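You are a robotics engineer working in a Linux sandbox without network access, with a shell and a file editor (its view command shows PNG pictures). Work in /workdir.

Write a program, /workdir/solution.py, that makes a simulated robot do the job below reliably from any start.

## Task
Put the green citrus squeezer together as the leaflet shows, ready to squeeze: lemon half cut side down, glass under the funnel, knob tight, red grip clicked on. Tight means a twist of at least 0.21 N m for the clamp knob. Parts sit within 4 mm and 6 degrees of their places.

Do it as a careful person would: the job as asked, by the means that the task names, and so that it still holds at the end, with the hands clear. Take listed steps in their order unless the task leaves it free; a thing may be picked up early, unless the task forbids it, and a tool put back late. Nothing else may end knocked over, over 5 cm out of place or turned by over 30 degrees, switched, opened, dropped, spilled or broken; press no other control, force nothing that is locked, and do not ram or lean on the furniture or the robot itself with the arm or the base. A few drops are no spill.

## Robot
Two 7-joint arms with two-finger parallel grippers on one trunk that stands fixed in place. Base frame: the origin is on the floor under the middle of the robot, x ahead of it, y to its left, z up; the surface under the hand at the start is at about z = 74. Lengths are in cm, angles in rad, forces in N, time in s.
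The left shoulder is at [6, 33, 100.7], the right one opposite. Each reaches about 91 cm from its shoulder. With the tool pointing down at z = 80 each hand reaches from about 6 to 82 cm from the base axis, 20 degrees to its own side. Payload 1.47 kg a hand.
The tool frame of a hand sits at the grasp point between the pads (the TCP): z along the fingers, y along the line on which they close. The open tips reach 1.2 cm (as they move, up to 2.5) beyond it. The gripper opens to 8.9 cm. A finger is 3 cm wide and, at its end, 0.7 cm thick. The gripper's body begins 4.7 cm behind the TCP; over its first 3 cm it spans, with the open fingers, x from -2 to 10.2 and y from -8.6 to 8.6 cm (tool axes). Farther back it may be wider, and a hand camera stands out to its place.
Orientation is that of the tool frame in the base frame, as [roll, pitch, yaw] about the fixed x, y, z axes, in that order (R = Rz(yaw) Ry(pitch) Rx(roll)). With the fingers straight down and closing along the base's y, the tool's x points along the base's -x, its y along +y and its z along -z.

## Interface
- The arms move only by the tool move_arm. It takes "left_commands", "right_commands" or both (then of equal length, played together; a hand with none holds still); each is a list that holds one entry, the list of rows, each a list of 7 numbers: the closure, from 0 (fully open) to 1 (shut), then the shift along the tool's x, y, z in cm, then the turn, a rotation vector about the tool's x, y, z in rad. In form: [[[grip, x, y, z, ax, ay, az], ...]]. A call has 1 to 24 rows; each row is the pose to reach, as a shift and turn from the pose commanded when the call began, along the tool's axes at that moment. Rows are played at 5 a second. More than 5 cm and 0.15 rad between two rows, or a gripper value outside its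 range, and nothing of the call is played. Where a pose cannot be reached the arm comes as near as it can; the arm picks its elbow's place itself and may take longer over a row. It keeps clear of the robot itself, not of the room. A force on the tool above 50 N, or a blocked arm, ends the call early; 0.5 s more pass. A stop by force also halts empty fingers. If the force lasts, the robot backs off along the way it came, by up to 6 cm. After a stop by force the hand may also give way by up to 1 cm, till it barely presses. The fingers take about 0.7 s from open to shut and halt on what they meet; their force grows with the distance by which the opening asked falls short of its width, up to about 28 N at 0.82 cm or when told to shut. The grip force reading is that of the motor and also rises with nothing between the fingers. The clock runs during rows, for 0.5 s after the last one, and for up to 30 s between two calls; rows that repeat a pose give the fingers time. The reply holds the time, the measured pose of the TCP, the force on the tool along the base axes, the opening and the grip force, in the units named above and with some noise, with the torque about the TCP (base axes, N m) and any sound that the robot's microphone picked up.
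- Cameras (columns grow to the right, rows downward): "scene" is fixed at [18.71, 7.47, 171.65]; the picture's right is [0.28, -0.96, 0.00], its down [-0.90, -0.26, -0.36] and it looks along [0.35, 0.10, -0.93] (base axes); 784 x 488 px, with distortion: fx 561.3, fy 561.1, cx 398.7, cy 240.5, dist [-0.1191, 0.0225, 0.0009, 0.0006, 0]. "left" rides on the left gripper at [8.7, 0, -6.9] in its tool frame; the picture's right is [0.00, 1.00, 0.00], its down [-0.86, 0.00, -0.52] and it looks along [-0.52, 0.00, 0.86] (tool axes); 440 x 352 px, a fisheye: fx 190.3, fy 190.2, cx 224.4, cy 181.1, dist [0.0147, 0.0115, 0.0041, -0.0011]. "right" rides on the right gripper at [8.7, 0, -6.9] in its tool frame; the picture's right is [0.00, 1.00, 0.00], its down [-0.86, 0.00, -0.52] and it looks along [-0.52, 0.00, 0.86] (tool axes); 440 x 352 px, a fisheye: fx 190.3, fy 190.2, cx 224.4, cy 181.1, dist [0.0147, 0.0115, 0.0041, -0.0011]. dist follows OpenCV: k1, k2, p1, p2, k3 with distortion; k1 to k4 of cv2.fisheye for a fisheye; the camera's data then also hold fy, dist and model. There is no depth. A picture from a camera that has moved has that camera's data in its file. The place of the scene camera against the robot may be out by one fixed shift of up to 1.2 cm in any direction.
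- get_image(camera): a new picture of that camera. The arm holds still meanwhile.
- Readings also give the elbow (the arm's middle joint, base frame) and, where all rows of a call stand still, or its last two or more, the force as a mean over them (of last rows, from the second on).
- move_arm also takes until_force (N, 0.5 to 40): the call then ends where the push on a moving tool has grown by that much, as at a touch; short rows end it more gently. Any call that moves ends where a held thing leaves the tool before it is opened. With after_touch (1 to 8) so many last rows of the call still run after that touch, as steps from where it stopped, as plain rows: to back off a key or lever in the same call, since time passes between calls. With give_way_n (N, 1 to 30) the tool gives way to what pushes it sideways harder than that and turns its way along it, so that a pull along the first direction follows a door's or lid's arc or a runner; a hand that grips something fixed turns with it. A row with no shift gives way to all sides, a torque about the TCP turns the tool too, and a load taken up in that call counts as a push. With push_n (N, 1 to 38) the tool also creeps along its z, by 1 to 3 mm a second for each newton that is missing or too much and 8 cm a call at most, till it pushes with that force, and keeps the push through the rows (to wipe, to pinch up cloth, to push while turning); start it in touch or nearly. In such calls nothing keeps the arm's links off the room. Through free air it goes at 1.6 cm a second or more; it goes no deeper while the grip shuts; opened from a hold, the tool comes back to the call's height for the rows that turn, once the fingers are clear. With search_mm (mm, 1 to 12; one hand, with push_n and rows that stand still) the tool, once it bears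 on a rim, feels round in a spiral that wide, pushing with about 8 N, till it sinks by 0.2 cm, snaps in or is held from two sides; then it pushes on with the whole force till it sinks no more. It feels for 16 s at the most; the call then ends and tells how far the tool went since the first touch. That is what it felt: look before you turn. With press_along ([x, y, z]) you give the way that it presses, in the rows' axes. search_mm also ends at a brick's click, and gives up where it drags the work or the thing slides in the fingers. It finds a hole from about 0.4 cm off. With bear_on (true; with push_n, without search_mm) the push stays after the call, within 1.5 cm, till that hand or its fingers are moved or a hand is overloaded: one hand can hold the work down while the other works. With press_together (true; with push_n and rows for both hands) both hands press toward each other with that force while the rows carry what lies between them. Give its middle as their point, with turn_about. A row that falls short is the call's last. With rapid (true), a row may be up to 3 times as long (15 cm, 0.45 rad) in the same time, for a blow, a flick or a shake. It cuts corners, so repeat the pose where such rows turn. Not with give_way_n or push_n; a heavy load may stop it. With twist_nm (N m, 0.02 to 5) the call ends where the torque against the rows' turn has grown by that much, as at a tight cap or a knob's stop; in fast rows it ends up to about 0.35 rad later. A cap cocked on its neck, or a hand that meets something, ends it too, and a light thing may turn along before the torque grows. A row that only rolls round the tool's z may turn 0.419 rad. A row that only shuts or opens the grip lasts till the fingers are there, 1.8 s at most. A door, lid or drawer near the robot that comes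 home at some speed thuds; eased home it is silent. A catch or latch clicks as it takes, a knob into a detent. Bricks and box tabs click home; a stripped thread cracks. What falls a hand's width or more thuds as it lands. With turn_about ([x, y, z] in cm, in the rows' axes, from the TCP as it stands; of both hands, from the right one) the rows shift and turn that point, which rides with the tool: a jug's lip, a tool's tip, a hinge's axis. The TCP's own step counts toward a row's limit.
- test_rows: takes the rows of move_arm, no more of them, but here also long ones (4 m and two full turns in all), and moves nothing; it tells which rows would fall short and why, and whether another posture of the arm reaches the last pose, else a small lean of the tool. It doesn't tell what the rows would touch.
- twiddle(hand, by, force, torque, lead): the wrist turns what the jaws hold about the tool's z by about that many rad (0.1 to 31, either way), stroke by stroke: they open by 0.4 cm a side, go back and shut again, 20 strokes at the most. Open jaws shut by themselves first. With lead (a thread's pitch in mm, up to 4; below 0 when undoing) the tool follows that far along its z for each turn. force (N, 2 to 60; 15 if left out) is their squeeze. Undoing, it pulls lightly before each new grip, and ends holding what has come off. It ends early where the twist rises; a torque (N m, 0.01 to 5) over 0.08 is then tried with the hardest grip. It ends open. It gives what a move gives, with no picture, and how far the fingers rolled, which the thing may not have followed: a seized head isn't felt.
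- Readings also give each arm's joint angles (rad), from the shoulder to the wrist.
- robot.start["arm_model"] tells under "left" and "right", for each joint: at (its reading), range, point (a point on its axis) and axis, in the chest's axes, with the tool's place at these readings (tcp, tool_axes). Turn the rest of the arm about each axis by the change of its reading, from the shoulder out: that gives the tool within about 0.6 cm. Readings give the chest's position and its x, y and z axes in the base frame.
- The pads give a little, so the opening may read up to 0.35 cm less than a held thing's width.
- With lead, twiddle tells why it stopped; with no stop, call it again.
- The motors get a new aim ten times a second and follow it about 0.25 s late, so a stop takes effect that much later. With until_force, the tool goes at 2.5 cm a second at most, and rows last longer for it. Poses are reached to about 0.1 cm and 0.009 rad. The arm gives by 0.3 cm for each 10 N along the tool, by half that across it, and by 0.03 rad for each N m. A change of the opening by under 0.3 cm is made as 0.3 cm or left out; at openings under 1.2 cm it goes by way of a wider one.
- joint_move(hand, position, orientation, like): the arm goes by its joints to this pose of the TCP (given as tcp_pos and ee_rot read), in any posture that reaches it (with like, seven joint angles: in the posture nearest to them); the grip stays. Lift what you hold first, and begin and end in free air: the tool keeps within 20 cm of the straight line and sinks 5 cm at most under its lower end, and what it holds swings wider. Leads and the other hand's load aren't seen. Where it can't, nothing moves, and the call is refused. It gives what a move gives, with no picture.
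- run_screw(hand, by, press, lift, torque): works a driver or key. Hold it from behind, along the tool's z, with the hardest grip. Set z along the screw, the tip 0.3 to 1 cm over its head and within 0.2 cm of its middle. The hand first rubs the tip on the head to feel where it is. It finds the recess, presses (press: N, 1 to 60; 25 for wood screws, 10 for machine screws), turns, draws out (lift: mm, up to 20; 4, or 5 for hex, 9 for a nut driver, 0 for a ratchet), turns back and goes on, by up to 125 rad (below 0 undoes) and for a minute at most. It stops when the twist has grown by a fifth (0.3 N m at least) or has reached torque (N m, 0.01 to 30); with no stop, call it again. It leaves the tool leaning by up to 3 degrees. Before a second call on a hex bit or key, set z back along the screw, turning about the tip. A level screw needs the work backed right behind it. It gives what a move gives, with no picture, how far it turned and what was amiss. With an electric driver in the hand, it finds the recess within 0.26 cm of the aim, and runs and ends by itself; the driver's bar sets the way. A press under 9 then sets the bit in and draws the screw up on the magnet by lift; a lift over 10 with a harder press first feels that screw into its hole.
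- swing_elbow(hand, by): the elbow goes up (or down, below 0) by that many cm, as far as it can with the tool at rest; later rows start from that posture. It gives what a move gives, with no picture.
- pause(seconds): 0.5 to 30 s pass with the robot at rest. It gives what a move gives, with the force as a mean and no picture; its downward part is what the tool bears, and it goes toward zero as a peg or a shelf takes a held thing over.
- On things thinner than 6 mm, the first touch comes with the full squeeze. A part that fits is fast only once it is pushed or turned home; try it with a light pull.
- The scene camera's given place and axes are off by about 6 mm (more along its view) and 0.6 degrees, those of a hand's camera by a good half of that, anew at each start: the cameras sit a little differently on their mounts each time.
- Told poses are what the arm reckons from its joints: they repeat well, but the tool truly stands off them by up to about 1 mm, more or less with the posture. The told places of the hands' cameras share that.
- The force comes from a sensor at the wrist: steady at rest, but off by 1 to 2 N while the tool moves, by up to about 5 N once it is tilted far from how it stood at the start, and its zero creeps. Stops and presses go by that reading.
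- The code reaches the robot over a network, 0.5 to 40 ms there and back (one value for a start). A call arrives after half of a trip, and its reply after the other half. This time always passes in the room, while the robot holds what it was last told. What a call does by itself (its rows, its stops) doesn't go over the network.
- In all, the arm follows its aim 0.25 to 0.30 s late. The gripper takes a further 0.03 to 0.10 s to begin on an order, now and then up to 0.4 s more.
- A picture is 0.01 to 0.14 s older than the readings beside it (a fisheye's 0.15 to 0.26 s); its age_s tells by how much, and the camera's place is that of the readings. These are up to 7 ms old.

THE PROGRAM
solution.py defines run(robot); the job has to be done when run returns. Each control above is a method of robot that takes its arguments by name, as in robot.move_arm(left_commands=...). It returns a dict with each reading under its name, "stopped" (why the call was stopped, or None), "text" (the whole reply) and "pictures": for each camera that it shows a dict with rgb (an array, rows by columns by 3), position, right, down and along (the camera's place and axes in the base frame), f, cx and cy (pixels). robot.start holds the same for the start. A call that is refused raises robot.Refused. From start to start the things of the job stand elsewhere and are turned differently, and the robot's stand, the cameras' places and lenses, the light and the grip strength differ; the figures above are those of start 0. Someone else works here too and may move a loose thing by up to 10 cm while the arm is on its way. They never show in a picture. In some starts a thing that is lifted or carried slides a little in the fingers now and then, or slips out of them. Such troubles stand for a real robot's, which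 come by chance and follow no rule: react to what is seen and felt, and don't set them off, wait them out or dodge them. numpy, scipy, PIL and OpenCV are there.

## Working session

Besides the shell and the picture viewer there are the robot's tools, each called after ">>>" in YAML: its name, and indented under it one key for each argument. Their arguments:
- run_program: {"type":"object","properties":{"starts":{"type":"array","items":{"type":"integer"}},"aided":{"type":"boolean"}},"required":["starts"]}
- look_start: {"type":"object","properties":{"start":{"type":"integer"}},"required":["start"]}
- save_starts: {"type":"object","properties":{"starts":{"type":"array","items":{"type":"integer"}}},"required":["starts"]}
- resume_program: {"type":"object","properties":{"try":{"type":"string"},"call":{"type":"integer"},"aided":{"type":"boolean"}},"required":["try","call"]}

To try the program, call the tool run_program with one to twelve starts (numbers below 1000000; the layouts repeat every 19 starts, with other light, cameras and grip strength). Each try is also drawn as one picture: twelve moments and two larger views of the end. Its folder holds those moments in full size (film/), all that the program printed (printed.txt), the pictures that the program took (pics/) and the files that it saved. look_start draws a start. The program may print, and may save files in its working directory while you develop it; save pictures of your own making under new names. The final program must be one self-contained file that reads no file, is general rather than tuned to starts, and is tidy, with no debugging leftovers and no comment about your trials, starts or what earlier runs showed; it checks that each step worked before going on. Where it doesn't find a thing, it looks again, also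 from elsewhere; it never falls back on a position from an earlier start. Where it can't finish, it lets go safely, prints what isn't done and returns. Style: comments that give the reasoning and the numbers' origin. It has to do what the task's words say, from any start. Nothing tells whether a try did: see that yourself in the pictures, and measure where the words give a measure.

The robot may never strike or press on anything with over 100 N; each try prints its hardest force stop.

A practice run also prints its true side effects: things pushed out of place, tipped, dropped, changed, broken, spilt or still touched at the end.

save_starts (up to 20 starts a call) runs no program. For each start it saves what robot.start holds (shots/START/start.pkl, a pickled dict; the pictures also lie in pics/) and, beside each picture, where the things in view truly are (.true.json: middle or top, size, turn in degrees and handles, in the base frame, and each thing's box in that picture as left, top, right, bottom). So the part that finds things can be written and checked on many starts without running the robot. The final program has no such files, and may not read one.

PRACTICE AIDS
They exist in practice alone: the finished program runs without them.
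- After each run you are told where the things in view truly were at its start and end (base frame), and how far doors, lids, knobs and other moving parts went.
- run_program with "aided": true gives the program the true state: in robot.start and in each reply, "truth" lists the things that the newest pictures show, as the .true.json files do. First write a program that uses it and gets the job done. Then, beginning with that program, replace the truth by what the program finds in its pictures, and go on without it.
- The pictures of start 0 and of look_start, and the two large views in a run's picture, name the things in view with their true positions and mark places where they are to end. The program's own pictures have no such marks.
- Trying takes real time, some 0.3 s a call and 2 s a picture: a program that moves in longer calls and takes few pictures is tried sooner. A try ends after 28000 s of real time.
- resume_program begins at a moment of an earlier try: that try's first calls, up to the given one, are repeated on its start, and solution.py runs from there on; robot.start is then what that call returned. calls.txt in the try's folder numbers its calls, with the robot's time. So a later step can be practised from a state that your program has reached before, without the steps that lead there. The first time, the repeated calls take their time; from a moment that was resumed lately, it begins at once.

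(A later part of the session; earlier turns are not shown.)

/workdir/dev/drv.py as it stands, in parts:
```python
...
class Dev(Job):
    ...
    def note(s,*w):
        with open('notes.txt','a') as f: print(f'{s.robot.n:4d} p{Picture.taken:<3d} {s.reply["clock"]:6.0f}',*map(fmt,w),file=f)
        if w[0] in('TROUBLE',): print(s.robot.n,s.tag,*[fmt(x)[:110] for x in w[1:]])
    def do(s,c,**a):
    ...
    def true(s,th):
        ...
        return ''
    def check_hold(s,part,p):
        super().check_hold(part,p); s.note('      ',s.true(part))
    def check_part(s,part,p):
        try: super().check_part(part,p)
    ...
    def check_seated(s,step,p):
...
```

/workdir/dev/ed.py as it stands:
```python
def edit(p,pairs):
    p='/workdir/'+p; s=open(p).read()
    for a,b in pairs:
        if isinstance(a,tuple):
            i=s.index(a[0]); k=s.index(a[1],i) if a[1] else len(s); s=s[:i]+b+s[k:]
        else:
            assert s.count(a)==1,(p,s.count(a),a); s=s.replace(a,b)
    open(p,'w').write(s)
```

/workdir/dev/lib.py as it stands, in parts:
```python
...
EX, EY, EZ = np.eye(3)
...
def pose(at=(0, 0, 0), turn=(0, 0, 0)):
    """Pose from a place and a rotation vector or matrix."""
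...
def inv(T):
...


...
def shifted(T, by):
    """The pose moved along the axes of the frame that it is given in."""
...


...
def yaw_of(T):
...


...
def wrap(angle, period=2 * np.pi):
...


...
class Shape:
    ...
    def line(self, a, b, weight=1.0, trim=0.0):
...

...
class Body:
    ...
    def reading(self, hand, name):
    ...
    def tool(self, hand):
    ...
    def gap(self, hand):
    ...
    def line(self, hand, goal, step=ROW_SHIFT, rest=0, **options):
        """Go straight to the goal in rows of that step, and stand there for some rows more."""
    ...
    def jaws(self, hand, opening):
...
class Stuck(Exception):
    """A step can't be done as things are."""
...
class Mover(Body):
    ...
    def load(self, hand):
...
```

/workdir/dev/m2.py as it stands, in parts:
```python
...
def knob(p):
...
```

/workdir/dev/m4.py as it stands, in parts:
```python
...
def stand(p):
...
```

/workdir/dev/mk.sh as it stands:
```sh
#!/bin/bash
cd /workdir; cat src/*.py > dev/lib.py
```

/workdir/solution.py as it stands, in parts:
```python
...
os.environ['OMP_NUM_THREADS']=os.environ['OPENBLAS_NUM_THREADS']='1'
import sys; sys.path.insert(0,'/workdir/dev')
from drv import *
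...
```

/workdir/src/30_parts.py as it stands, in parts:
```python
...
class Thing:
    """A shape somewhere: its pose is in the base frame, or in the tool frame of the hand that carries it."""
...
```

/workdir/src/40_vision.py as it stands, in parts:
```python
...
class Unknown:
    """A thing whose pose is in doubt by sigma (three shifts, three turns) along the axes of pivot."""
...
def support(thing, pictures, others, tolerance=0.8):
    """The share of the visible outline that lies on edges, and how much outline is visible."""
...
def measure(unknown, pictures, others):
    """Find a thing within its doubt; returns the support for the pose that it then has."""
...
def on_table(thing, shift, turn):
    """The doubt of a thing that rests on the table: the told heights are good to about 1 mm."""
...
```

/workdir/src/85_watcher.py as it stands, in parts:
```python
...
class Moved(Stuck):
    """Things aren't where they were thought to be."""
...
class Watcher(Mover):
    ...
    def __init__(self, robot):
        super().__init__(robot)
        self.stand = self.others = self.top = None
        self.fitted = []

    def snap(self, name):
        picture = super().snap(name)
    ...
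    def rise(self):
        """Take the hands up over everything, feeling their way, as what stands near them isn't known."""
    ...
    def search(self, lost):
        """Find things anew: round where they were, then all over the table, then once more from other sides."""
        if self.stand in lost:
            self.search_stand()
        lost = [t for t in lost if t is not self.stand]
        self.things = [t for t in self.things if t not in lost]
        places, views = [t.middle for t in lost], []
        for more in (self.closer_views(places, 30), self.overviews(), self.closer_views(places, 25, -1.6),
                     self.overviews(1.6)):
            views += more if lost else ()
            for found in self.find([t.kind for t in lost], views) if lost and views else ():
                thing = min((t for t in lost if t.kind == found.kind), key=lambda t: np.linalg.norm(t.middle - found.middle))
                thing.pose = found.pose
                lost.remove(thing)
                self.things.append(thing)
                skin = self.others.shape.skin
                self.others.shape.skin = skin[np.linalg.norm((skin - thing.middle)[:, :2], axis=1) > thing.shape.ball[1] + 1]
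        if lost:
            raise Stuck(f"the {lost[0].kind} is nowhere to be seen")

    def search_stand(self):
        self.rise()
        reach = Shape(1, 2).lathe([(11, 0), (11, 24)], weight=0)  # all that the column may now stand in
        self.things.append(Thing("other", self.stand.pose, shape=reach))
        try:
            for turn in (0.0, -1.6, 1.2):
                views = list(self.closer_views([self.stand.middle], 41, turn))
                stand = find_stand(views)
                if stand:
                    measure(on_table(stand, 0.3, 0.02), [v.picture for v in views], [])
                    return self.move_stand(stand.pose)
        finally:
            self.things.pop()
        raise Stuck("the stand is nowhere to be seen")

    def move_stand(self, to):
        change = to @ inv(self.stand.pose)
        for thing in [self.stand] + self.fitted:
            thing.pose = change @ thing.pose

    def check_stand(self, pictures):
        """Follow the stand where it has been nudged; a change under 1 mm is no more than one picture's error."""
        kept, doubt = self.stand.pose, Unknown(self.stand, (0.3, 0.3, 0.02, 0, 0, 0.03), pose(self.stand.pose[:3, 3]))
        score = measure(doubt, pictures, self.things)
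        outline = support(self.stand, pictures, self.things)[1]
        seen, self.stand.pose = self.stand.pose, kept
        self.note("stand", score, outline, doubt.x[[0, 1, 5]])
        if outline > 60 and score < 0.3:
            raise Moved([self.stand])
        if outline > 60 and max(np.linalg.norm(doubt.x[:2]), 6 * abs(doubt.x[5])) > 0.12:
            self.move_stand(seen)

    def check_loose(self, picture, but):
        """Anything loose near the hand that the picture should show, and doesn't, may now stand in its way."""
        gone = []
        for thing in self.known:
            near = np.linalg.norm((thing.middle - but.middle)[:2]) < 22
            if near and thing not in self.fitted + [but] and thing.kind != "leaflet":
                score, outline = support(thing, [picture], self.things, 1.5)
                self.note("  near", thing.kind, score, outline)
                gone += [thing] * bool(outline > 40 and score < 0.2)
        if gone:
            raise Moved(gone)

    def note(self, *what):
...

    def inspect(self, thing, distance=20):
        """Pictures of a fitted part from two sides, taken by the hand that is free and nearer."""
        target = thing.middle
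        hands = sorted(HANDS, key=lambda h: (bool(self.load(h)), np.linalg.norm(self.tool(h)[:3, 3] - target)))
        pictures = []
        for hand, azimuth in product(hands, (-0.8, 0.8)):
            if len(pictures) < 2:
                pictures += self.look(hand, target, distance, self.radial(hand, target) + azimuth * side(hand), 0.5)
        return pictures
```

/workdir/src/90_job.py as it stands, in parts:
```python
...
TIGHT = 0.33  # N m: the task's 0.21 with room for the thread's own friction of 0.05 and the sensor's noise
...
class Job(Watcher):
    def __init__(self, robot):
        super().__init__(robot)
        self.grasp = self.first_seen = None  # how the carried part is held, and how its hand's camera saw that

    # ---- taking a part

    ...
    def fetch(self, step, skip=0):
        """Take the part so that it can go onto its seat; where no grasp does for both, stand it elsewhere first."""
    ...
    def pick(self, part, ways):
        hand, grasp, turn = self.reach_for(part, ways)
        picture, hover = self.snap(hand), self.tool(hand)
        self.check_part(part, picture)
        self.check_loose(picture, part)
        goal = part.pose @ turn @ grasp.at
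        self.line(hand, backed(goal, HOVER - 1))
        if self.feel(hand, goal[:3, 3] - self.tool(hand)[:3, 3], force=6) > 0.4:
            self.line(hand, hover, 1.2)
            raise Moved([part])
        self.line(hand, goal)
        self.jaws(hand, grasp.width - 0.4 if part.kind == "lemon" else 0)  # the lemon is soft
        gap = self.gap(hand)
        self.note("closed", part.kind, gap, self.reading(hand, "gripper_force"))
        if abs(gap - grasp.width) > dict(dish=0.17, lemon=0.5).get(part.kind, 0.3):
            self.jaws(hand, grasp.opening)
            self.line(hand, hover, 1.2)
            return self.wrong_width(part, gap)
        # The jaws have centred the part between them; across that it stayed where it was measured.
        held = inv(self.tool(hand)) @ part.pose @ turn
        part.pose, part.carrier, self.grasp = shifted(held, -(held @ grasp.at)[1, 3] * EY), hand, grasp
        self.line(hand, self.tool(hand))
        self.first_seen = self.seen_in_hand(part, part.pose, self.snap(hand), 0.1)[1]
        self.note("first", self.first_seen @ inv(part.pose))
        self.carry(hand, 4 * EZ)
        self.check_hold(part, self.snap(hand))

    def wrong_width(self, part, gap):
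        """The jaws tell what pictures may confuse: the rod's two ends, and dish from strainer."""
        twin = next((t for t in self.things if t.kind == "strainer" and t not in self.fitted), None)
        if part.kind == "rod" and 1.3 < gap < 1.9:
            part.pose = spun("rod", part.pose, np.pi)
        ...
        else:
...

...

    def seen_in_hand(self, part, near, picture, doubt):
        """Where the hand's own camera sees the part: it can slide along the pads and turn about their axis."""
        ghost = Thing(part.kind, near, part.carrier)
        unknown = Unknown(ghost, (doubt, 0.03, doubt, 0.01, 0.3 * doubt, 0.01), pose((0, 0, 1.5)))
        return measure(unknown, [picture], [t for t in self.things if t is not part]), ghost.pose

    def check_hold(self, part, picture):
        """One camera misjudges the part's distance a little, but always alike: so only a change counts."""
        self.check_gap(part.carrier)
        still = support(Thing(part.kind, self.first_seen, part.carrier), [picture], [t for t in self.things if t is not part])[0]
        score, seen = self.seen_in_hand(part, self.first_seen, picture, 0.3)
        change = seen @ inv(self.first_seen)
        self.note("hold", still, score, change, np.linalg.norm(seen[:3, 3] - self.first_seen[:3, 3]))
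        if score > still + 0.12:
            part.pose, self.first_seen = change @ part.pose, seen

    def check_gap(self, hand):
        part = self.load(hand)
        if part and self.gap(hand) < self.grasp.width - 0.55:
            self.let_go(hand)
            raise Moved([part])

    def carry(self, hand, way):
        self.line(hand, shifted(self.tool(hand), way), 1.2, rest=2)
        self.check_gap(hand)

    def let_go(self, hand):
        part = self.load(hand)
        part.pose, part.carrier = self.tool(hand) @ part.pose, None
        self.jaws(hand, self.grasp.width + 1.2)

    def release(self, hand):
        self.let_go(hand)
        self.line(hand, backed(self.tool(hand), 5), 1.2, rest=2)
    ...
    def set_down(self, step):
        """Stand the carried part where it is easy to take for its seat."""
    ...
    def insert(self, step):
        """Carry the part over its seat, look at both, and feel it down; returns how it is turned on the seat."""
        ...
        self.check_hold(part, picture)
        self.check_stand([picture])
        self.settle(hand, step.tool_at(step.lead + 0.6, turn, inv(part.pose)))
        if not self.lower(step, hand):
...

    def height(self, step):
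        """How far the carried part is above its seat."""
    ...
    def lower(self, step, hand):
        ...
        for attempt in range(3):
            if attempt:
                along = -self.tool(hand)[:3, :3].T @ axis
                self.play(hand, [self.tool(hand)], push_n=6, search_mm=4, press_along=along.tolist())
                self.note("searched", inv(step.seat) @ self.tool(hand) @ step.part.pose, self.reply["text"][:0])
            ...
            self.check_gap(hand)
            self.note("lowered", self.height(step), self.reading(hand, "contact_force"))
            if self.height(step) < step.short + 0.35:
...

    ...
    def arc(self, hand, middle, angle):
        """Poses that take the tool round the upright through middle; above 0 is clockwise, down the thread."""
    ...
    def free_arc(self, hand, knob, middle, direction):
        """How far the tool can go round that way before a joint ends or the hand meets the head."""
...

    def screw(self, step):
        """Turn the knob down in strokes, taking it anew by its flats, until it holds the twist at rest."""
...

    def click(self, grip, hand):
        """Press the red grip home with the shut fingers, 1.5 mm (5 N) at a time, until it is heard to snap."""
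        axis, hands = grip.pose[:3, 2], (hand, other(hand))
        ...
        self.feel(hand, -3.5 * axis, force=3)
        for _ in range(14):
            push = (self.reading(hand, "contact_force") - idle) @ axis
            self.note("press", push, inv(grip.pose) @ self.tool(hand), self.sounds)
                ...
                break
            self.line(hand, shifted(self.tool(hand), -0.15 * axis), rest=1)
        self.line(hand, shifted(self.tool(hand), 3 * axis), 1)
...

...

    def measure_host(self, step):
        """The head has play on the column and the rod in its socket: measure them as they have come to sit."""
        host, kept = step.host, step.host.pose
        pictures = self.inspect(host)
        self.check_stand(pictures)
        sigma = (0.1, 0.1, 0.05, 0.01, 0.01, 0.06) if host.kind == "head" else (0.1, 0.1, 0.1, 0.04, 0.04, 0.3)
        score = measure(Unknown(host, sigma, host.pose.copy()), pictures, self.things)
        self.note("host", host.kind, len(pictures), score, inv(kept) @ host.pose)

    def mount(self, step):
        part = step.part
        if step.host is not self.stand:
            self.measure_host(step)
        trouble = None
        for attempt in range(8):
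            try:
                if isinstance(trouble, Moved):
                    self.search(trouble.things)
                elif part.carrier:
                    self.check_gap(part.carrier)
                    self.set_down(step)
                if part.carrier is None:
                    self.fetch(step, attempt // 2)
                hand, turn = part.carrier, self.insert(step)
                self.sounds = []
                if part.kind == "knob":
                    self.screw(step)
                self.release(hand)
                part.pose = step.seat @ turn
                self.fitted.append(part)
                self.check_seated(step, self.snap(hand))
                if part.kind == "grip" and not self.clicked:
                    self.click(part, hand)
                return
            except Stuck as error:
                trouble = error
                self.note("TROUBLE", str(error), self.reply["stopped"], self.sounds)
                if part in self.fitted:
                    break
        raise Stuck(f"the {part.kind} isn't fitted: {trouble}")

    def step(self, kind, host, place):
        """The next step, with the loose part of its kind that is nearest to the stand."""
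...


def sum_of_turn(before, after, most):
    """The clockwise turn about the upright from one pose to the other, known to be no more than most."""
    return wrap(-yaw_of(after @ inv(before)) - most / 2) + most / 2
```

View /workdir/v/h3.png

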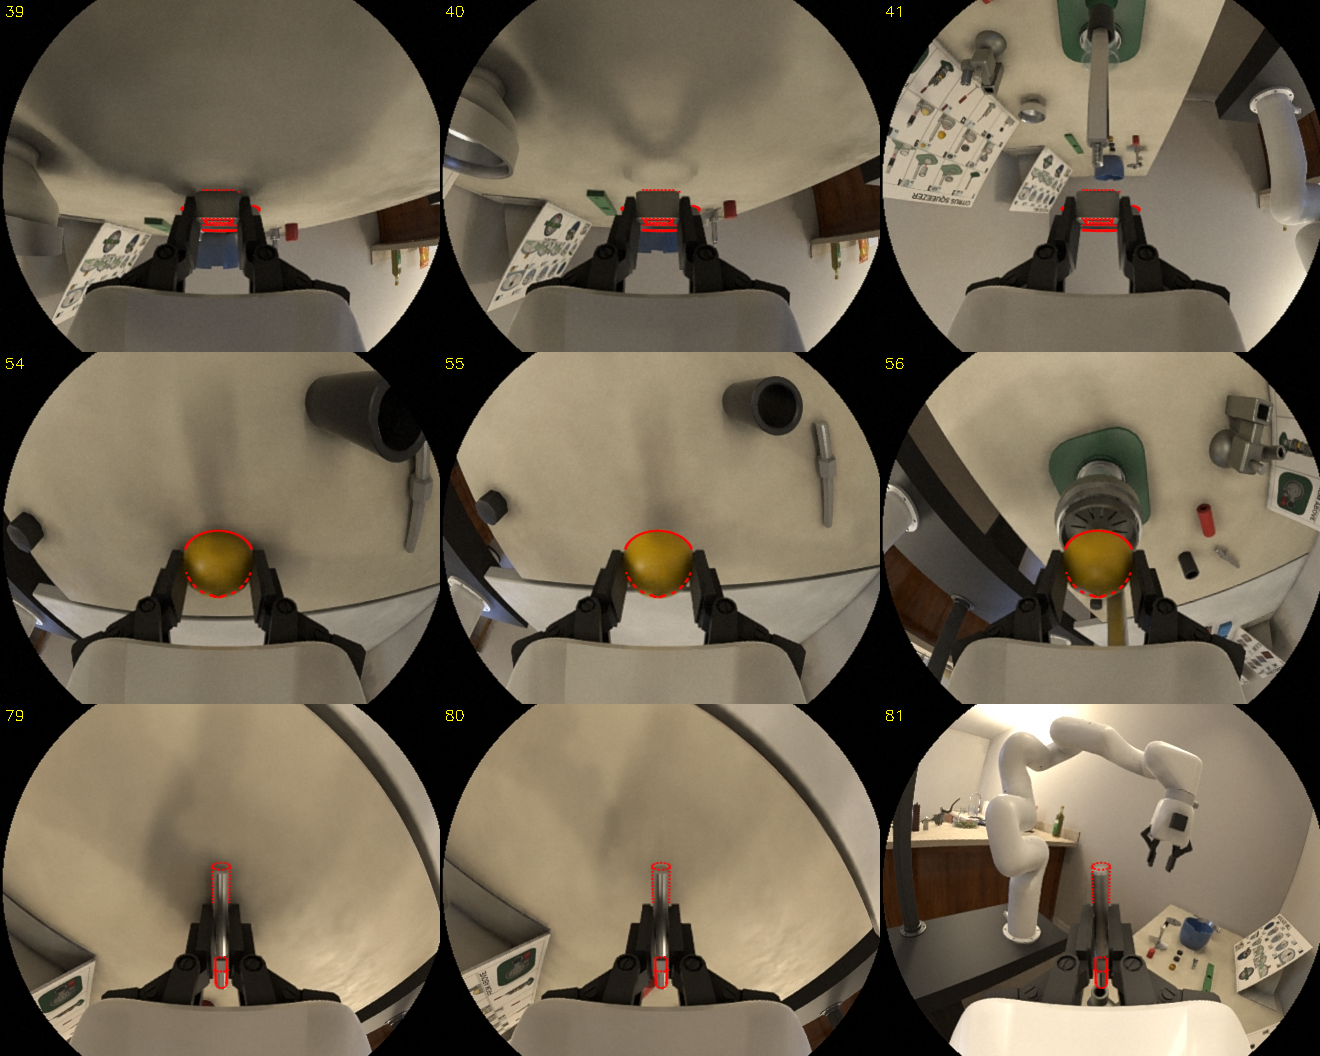

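```bash
cd /workdir && cat > /tmp/e.py <<'E'
import sys; sys.path.insert(0,'/workdir/dev')
from ed import edit
edit('src/90_job.py',[
(("        self.line(hand, self.tool(hand))\n        self.first_seen","    def wrong_width"),
'''        self.line(hand, self.tool(hand))
        picture = self.snap(hand)
        self.first_seen = self.seen_in_hand(part, part.pose, picture, (0.1, 0.05, 0.1, 0.01, 0.02, 0.01))
        self.carry(hand, 4 * EZ)
        self.check_hold(part, self.snap(hand))

'''),
(("    def seen_in_hand","    def let_go"),
'''    def seen_in_hand(self, part, near, picture, doubt):
        """The part as the hand's own camera sees it; the doubt's z is down the pads and its y is their axis."""
        ghost, up = Thing(part.kind, near, part.carrier), picture.tools[part.carrier][2]
        pivot = pose((0, 0, 1.5), EY * np.arctan2(-up[0], -up[2]))
        measure(Unknown(ghost, doubt, pivot), [picture], [t for t in self.things if t is not part])
        return ghost

    def check_hold(self, part, picture):
        """Follow a part that has slid or swung between the pads.

        One camera misjudges a part a little, but always alike, so only the change since it was taken counts;
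        and only where the old outline has lost its edges, as a slide of 2 mm makes it.
        """
        seen = self.seen_in_hand(part, self.first_seen.pose, picture, (0.03, 0.01, 0.35, 0.003, 0.06, 0.003))
        others = [t for t in self.things if t is not part]
        before, now = (np.prod(support(ghost, [picture], others)) for ghost in (self.first_seen, seen))
        self.note("hold", before, now, seen.pose @ inv(self.first_seen.pose), seen.middle - self.first_seen.middle)
        if before < 0.6 * now:
            self.note("SLID")
            part.pose, self.first_seen = seen.pose @ inv(self.first_seen.pose) @ part.pose, seen

    def play(self, hand, poses, opening=None, **options):
        """Every move also checks that the hand still has its part."""
        stopped, part = super().play(hand, poses, opening, **options), self.load(hand)
        if part and ("left the tool" in (stopped or "") or self.gap(hand) < self.grasp.width - 0.55):
            self.let_go(hand)
            raise Moved([part])
        return stopped

    def carry(self, hand, way):
        self.line(hand, shifted(self.tool(hand), way), 1.2, rest=2)

'''),
('''            if attempt:
                along =''','''            if attempt:
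                self.jolted = True
                along ='''),
('''            self.check_gap(hand)
            self.note("lowered"''','''            self.note("lowered"'''),
('''        self.check_stand([picture])
        self.settle''','''        self.check_stand(picture)
        self.settle'''),
(("    def screw(","    def click("),
'''    def stroke(self, hand, knob, middle, idle):
        """Turn the held knob as far as the wrist goes; returns the angle, and whether the knob is tight.

        The stop by twist overshoots and turns back, so it only serves to tell that the knob has come down:
        from there it goes by 0.08 rad (0.07 N m) at a time, and the twist is read at rest.
        """
        start, room, turned = self.tool(hand), self.free_arc(hand, knob, middle, 1), 0.0
        for _ in range(80):
            if room - turned < 0.1:
                break
            if self.wary:
                self.play(hand, self.arc(hand, middle, 0.08))
            elif self.play(hand, self.arc(hand, middle, room - turned), twist_nm=0.12):
                self.wary = 8
            self.line(hand, self.tool(hand), rest=2)
            turned, twist = wrap(-yaw_of(self.tool(hand) @ inv(start)) - room / 2) + room / 2, self.twist(hand) - idle
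            self.note("   twist", turned, twist, self.gap(hand), self.wary)
            if twist > TIGHT or (twist > 0.27 and self.gap(hand) > self.grasp.width + 0.2):  # the corners prise the jaws
                return turned, True
            self.wary = 8 if twist > 0.1 else max(self.wary - 1, 0)
        return turned, False

    def screw(self, step):
        """Turn the knob down in strokes, taking it anew by its flats; the stud has about six turns of thread."""
        knob, hand, turned, self.wary = step.part, step.part.carrier, 0.0, 0
        middle, idle = (self.tool(hand) @ knob.pose)[:3, 3], self.twist(hand)
        for _ in range(60):
            self.note("stroke", turned, self.gap(hand), idle, self.height(step), self.reading(hand, "contact_force"))
            angle, tight = self.stroke(hand, knob, middle, idle)
            if tight:
                return
            turned += angle
            self.jaws(hand, 4.3)
            back = np.floor(self.free_arc(hand, knob, middle, -1) / (np.pi / 4)) * np.pi / 4
            if turned > 60 or not back:
                break
            self.play(hand, self.arc(hand, middle, -back))
            self.line(hand, self.tool(hand), rest=2)
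            idle = self.twist(hand)
            self.jaws(hand, 0)
        raise Stuck("the knob doesn't get tight")

'''),
('1.5 mm (5 N) at a time','2 mm (under 7 N) at a time'),
('for _ in range(14):\n            push','for _ in range(30):\n            push'),
('-0.15 * axis), rest=1)','-0.2 * axis), rest=1)'),
(("    def measure_host","    def step("),
'''    def measure_host(self, step):
        """The head has play on the column and the rod in its socket: measure them as they have come to sit."""
        host, kept = step.host, step.host.pose
        pictures = self.inspect(host)
        sigma = (0.1, 0.1, 0.05, 0.01, 0.01, 0.06) if host.kind == "head" else (0.1, 0.1, 0.1, 0.04, 0.04, 0.3)
        score = measure(Unknown(host, sigma, host.pose.copy()), pictures, self.things)
        self.note("host", host.kind, len(pictures), score, inv(kept) @ host.pose)

    def mount(self, step):
        part, trouble = step.part, None
        for attempt in range(10):
            try:
                if isinstance(trouble, Moved):
                    self.search(trouble.things)
                elif part.carrier:
                    self.set_down(step)
                if self.jolted:
                    self.search_stand()
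                if part.carrier is None:
                    if step.host is not self.stand:
                        self.measure_host(step)
                    self.fetch(step, attempt // 2)
                hand, turn = part.carrier, self.insert(step)
                self.sounds = []
                if part.kind == "knob":
                    self.screw(step)
                self.release(hand)
                part.pose = step.seat @ turn
                self.fitted.append(part)
                self.check_seated(step, self.snap(hand))
                if part.kind == "grip" and not self.clicked:
                    self.click(part, hand)
                return
            except Stuck as error:
                trouble = error
                self.note("TROUBLE", str(error), self.reply["stopped"], self.sounds)
                if part in self.fitted:
                    break
        raise Stuck(f"the {part.kind} isn't fitted: {trouble}")

'''),
(("\n\ndef sum_of_turn",None),""),
("        self.grasp = self.first_seen = None  # how the carried part is held, and how its hand's camera saw that\n",
 "        self.grasp = self.first_seen = None  # how the carried part is held, and how its hand's camera saw that\n        self.wary = 0  # how many more small steps the knob is to be turned in\n"),
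])
edit('src/85_watcher.py',[
("        self.fitted = []\n","        self.fitted = []\n        self.jolted = False  # the stand may have been nudged since it was measured\n"),
("    def search_stand(self):\n        self.rise()\n",'''    def search_stand(self, nearby=True):
        """Measure the stand anew: from three sides where it stood, or else from high above."""
        if nearby:
            seen = Thing("stand", self.stand.pose)
            pictures, doubt = self.inspect(self.stand, 25, (-1.2, 0, 1.2)), on_table(seen, 0.4, 0.04)
            score = measure(doubt, pictures, self.fitted)
            self.note("restand", len(pictures), score, doubt.x[[0, 1, 5]])
            if score > 0.5:
                return self.move_stand(seen.pose)
        self.rise()
'''),
("            self.search_stand()\n        lost","            self.search_stand(nearby=False)\n        lost"),
('''                    measure(on_table(stand, 0.3, 0.02), [v.picture for v in views], [])
                    return self.move_stand(stand.pose)
''','''                    measure(on_table(stand, 0.3, 0.02), [v.picture for v in views], [])
                    self.move_stand(stand.pose)
                    self.jolted = True
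                    return
'''),
("        change = to @ inv(self.stand.pose)\n","        change, self.jolted = to @ inv(self.stand.pose), False\n"),
(("    def check_stand(","    def check_loose"),
'''    def check_stand(self, picture):
        """One picture measures the stand to about 2 mm: enough to tell that it has been moved or nudged."""
        seen = Thing("stand", self.stand.pose)
        doubt = Unknown(seen, (0.3, 0.3, 0.02, 0, 0, 0.03), pose(seen.pose[:3, 3]))
        others = [t for t in self.things if t is not self.stand]
        score, (before, outline) = measure(doubt, [picture], others), support(self.stand, [picture], others)
        self.note("stand", before, score, outline, doubt.x[[0, 1, 5]])
        if outline > 60 and score < 0.35:
            raise Moved([self.stand])
        if outline > 60 and before < 0.6 * score and np.linalg.norm(doubt.x * (1, 1, 0, 0, 0, 6)) > 0.35:
            self.jolted = True
            raise Moved([])

'''),
('''    def inspect(self, thing, distance=20):
        """Pictures of a fitted part from two sides, taken by the hand that is free and nearer."""''',
'''    def inspect(self, thing, distance=20, azimuths=(-0.8, 0.8)):
        """Pictures of a thing from several sides, taken by the hand that is free and nearer."""'''),
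('''product(hands, (-0.8, 0.8)):
            if len(pictures) < 2:''','''product(hands, azimuths):
            if len(pictures) < len(azimuths):'''),
])
edit('dev/drv.py',[
("    def check_hold(s,part,p):\n        super().check_hold(part,p); s.note('      ',s.true(part))",
 "    def check_hold(s,part,p):\n        try: super().check_hold(part,p)\n        finally: s.note('      ',s.true(part))"),
("if w[0] in('TROUBLE',)","if w[0] in('TROUBLE','SLID')"),
("[:110]","[:60]"),
])
E
python /tmp/e.py && dev/mk.sh && cd dev && python -c "import drv" && cat ../solution.py && grep -n "check_gap" ../src/*.py
```

```text
import os
os.environ['OMP_NUM_THREADS']=os.environ['OPENBLAS_NUM_THREADS']='1'
import sys; sys.path.insert(0,'/workdir/dev')
from drv import *
def run(robot): go(robot)
```

```bash
cd /workdir && python - <<'E'
import sys; sys.path.insert(0,'/workdir/dev')
from ed import edit
edit('src/85_watcher.py',[("score = measure(doubt, pictures, self.fitted)","score = measure(doubt, pictures, [t for t in self.things if t is not self.stand])")])
E
dev/mk.sh
```

```text
(no output)
```

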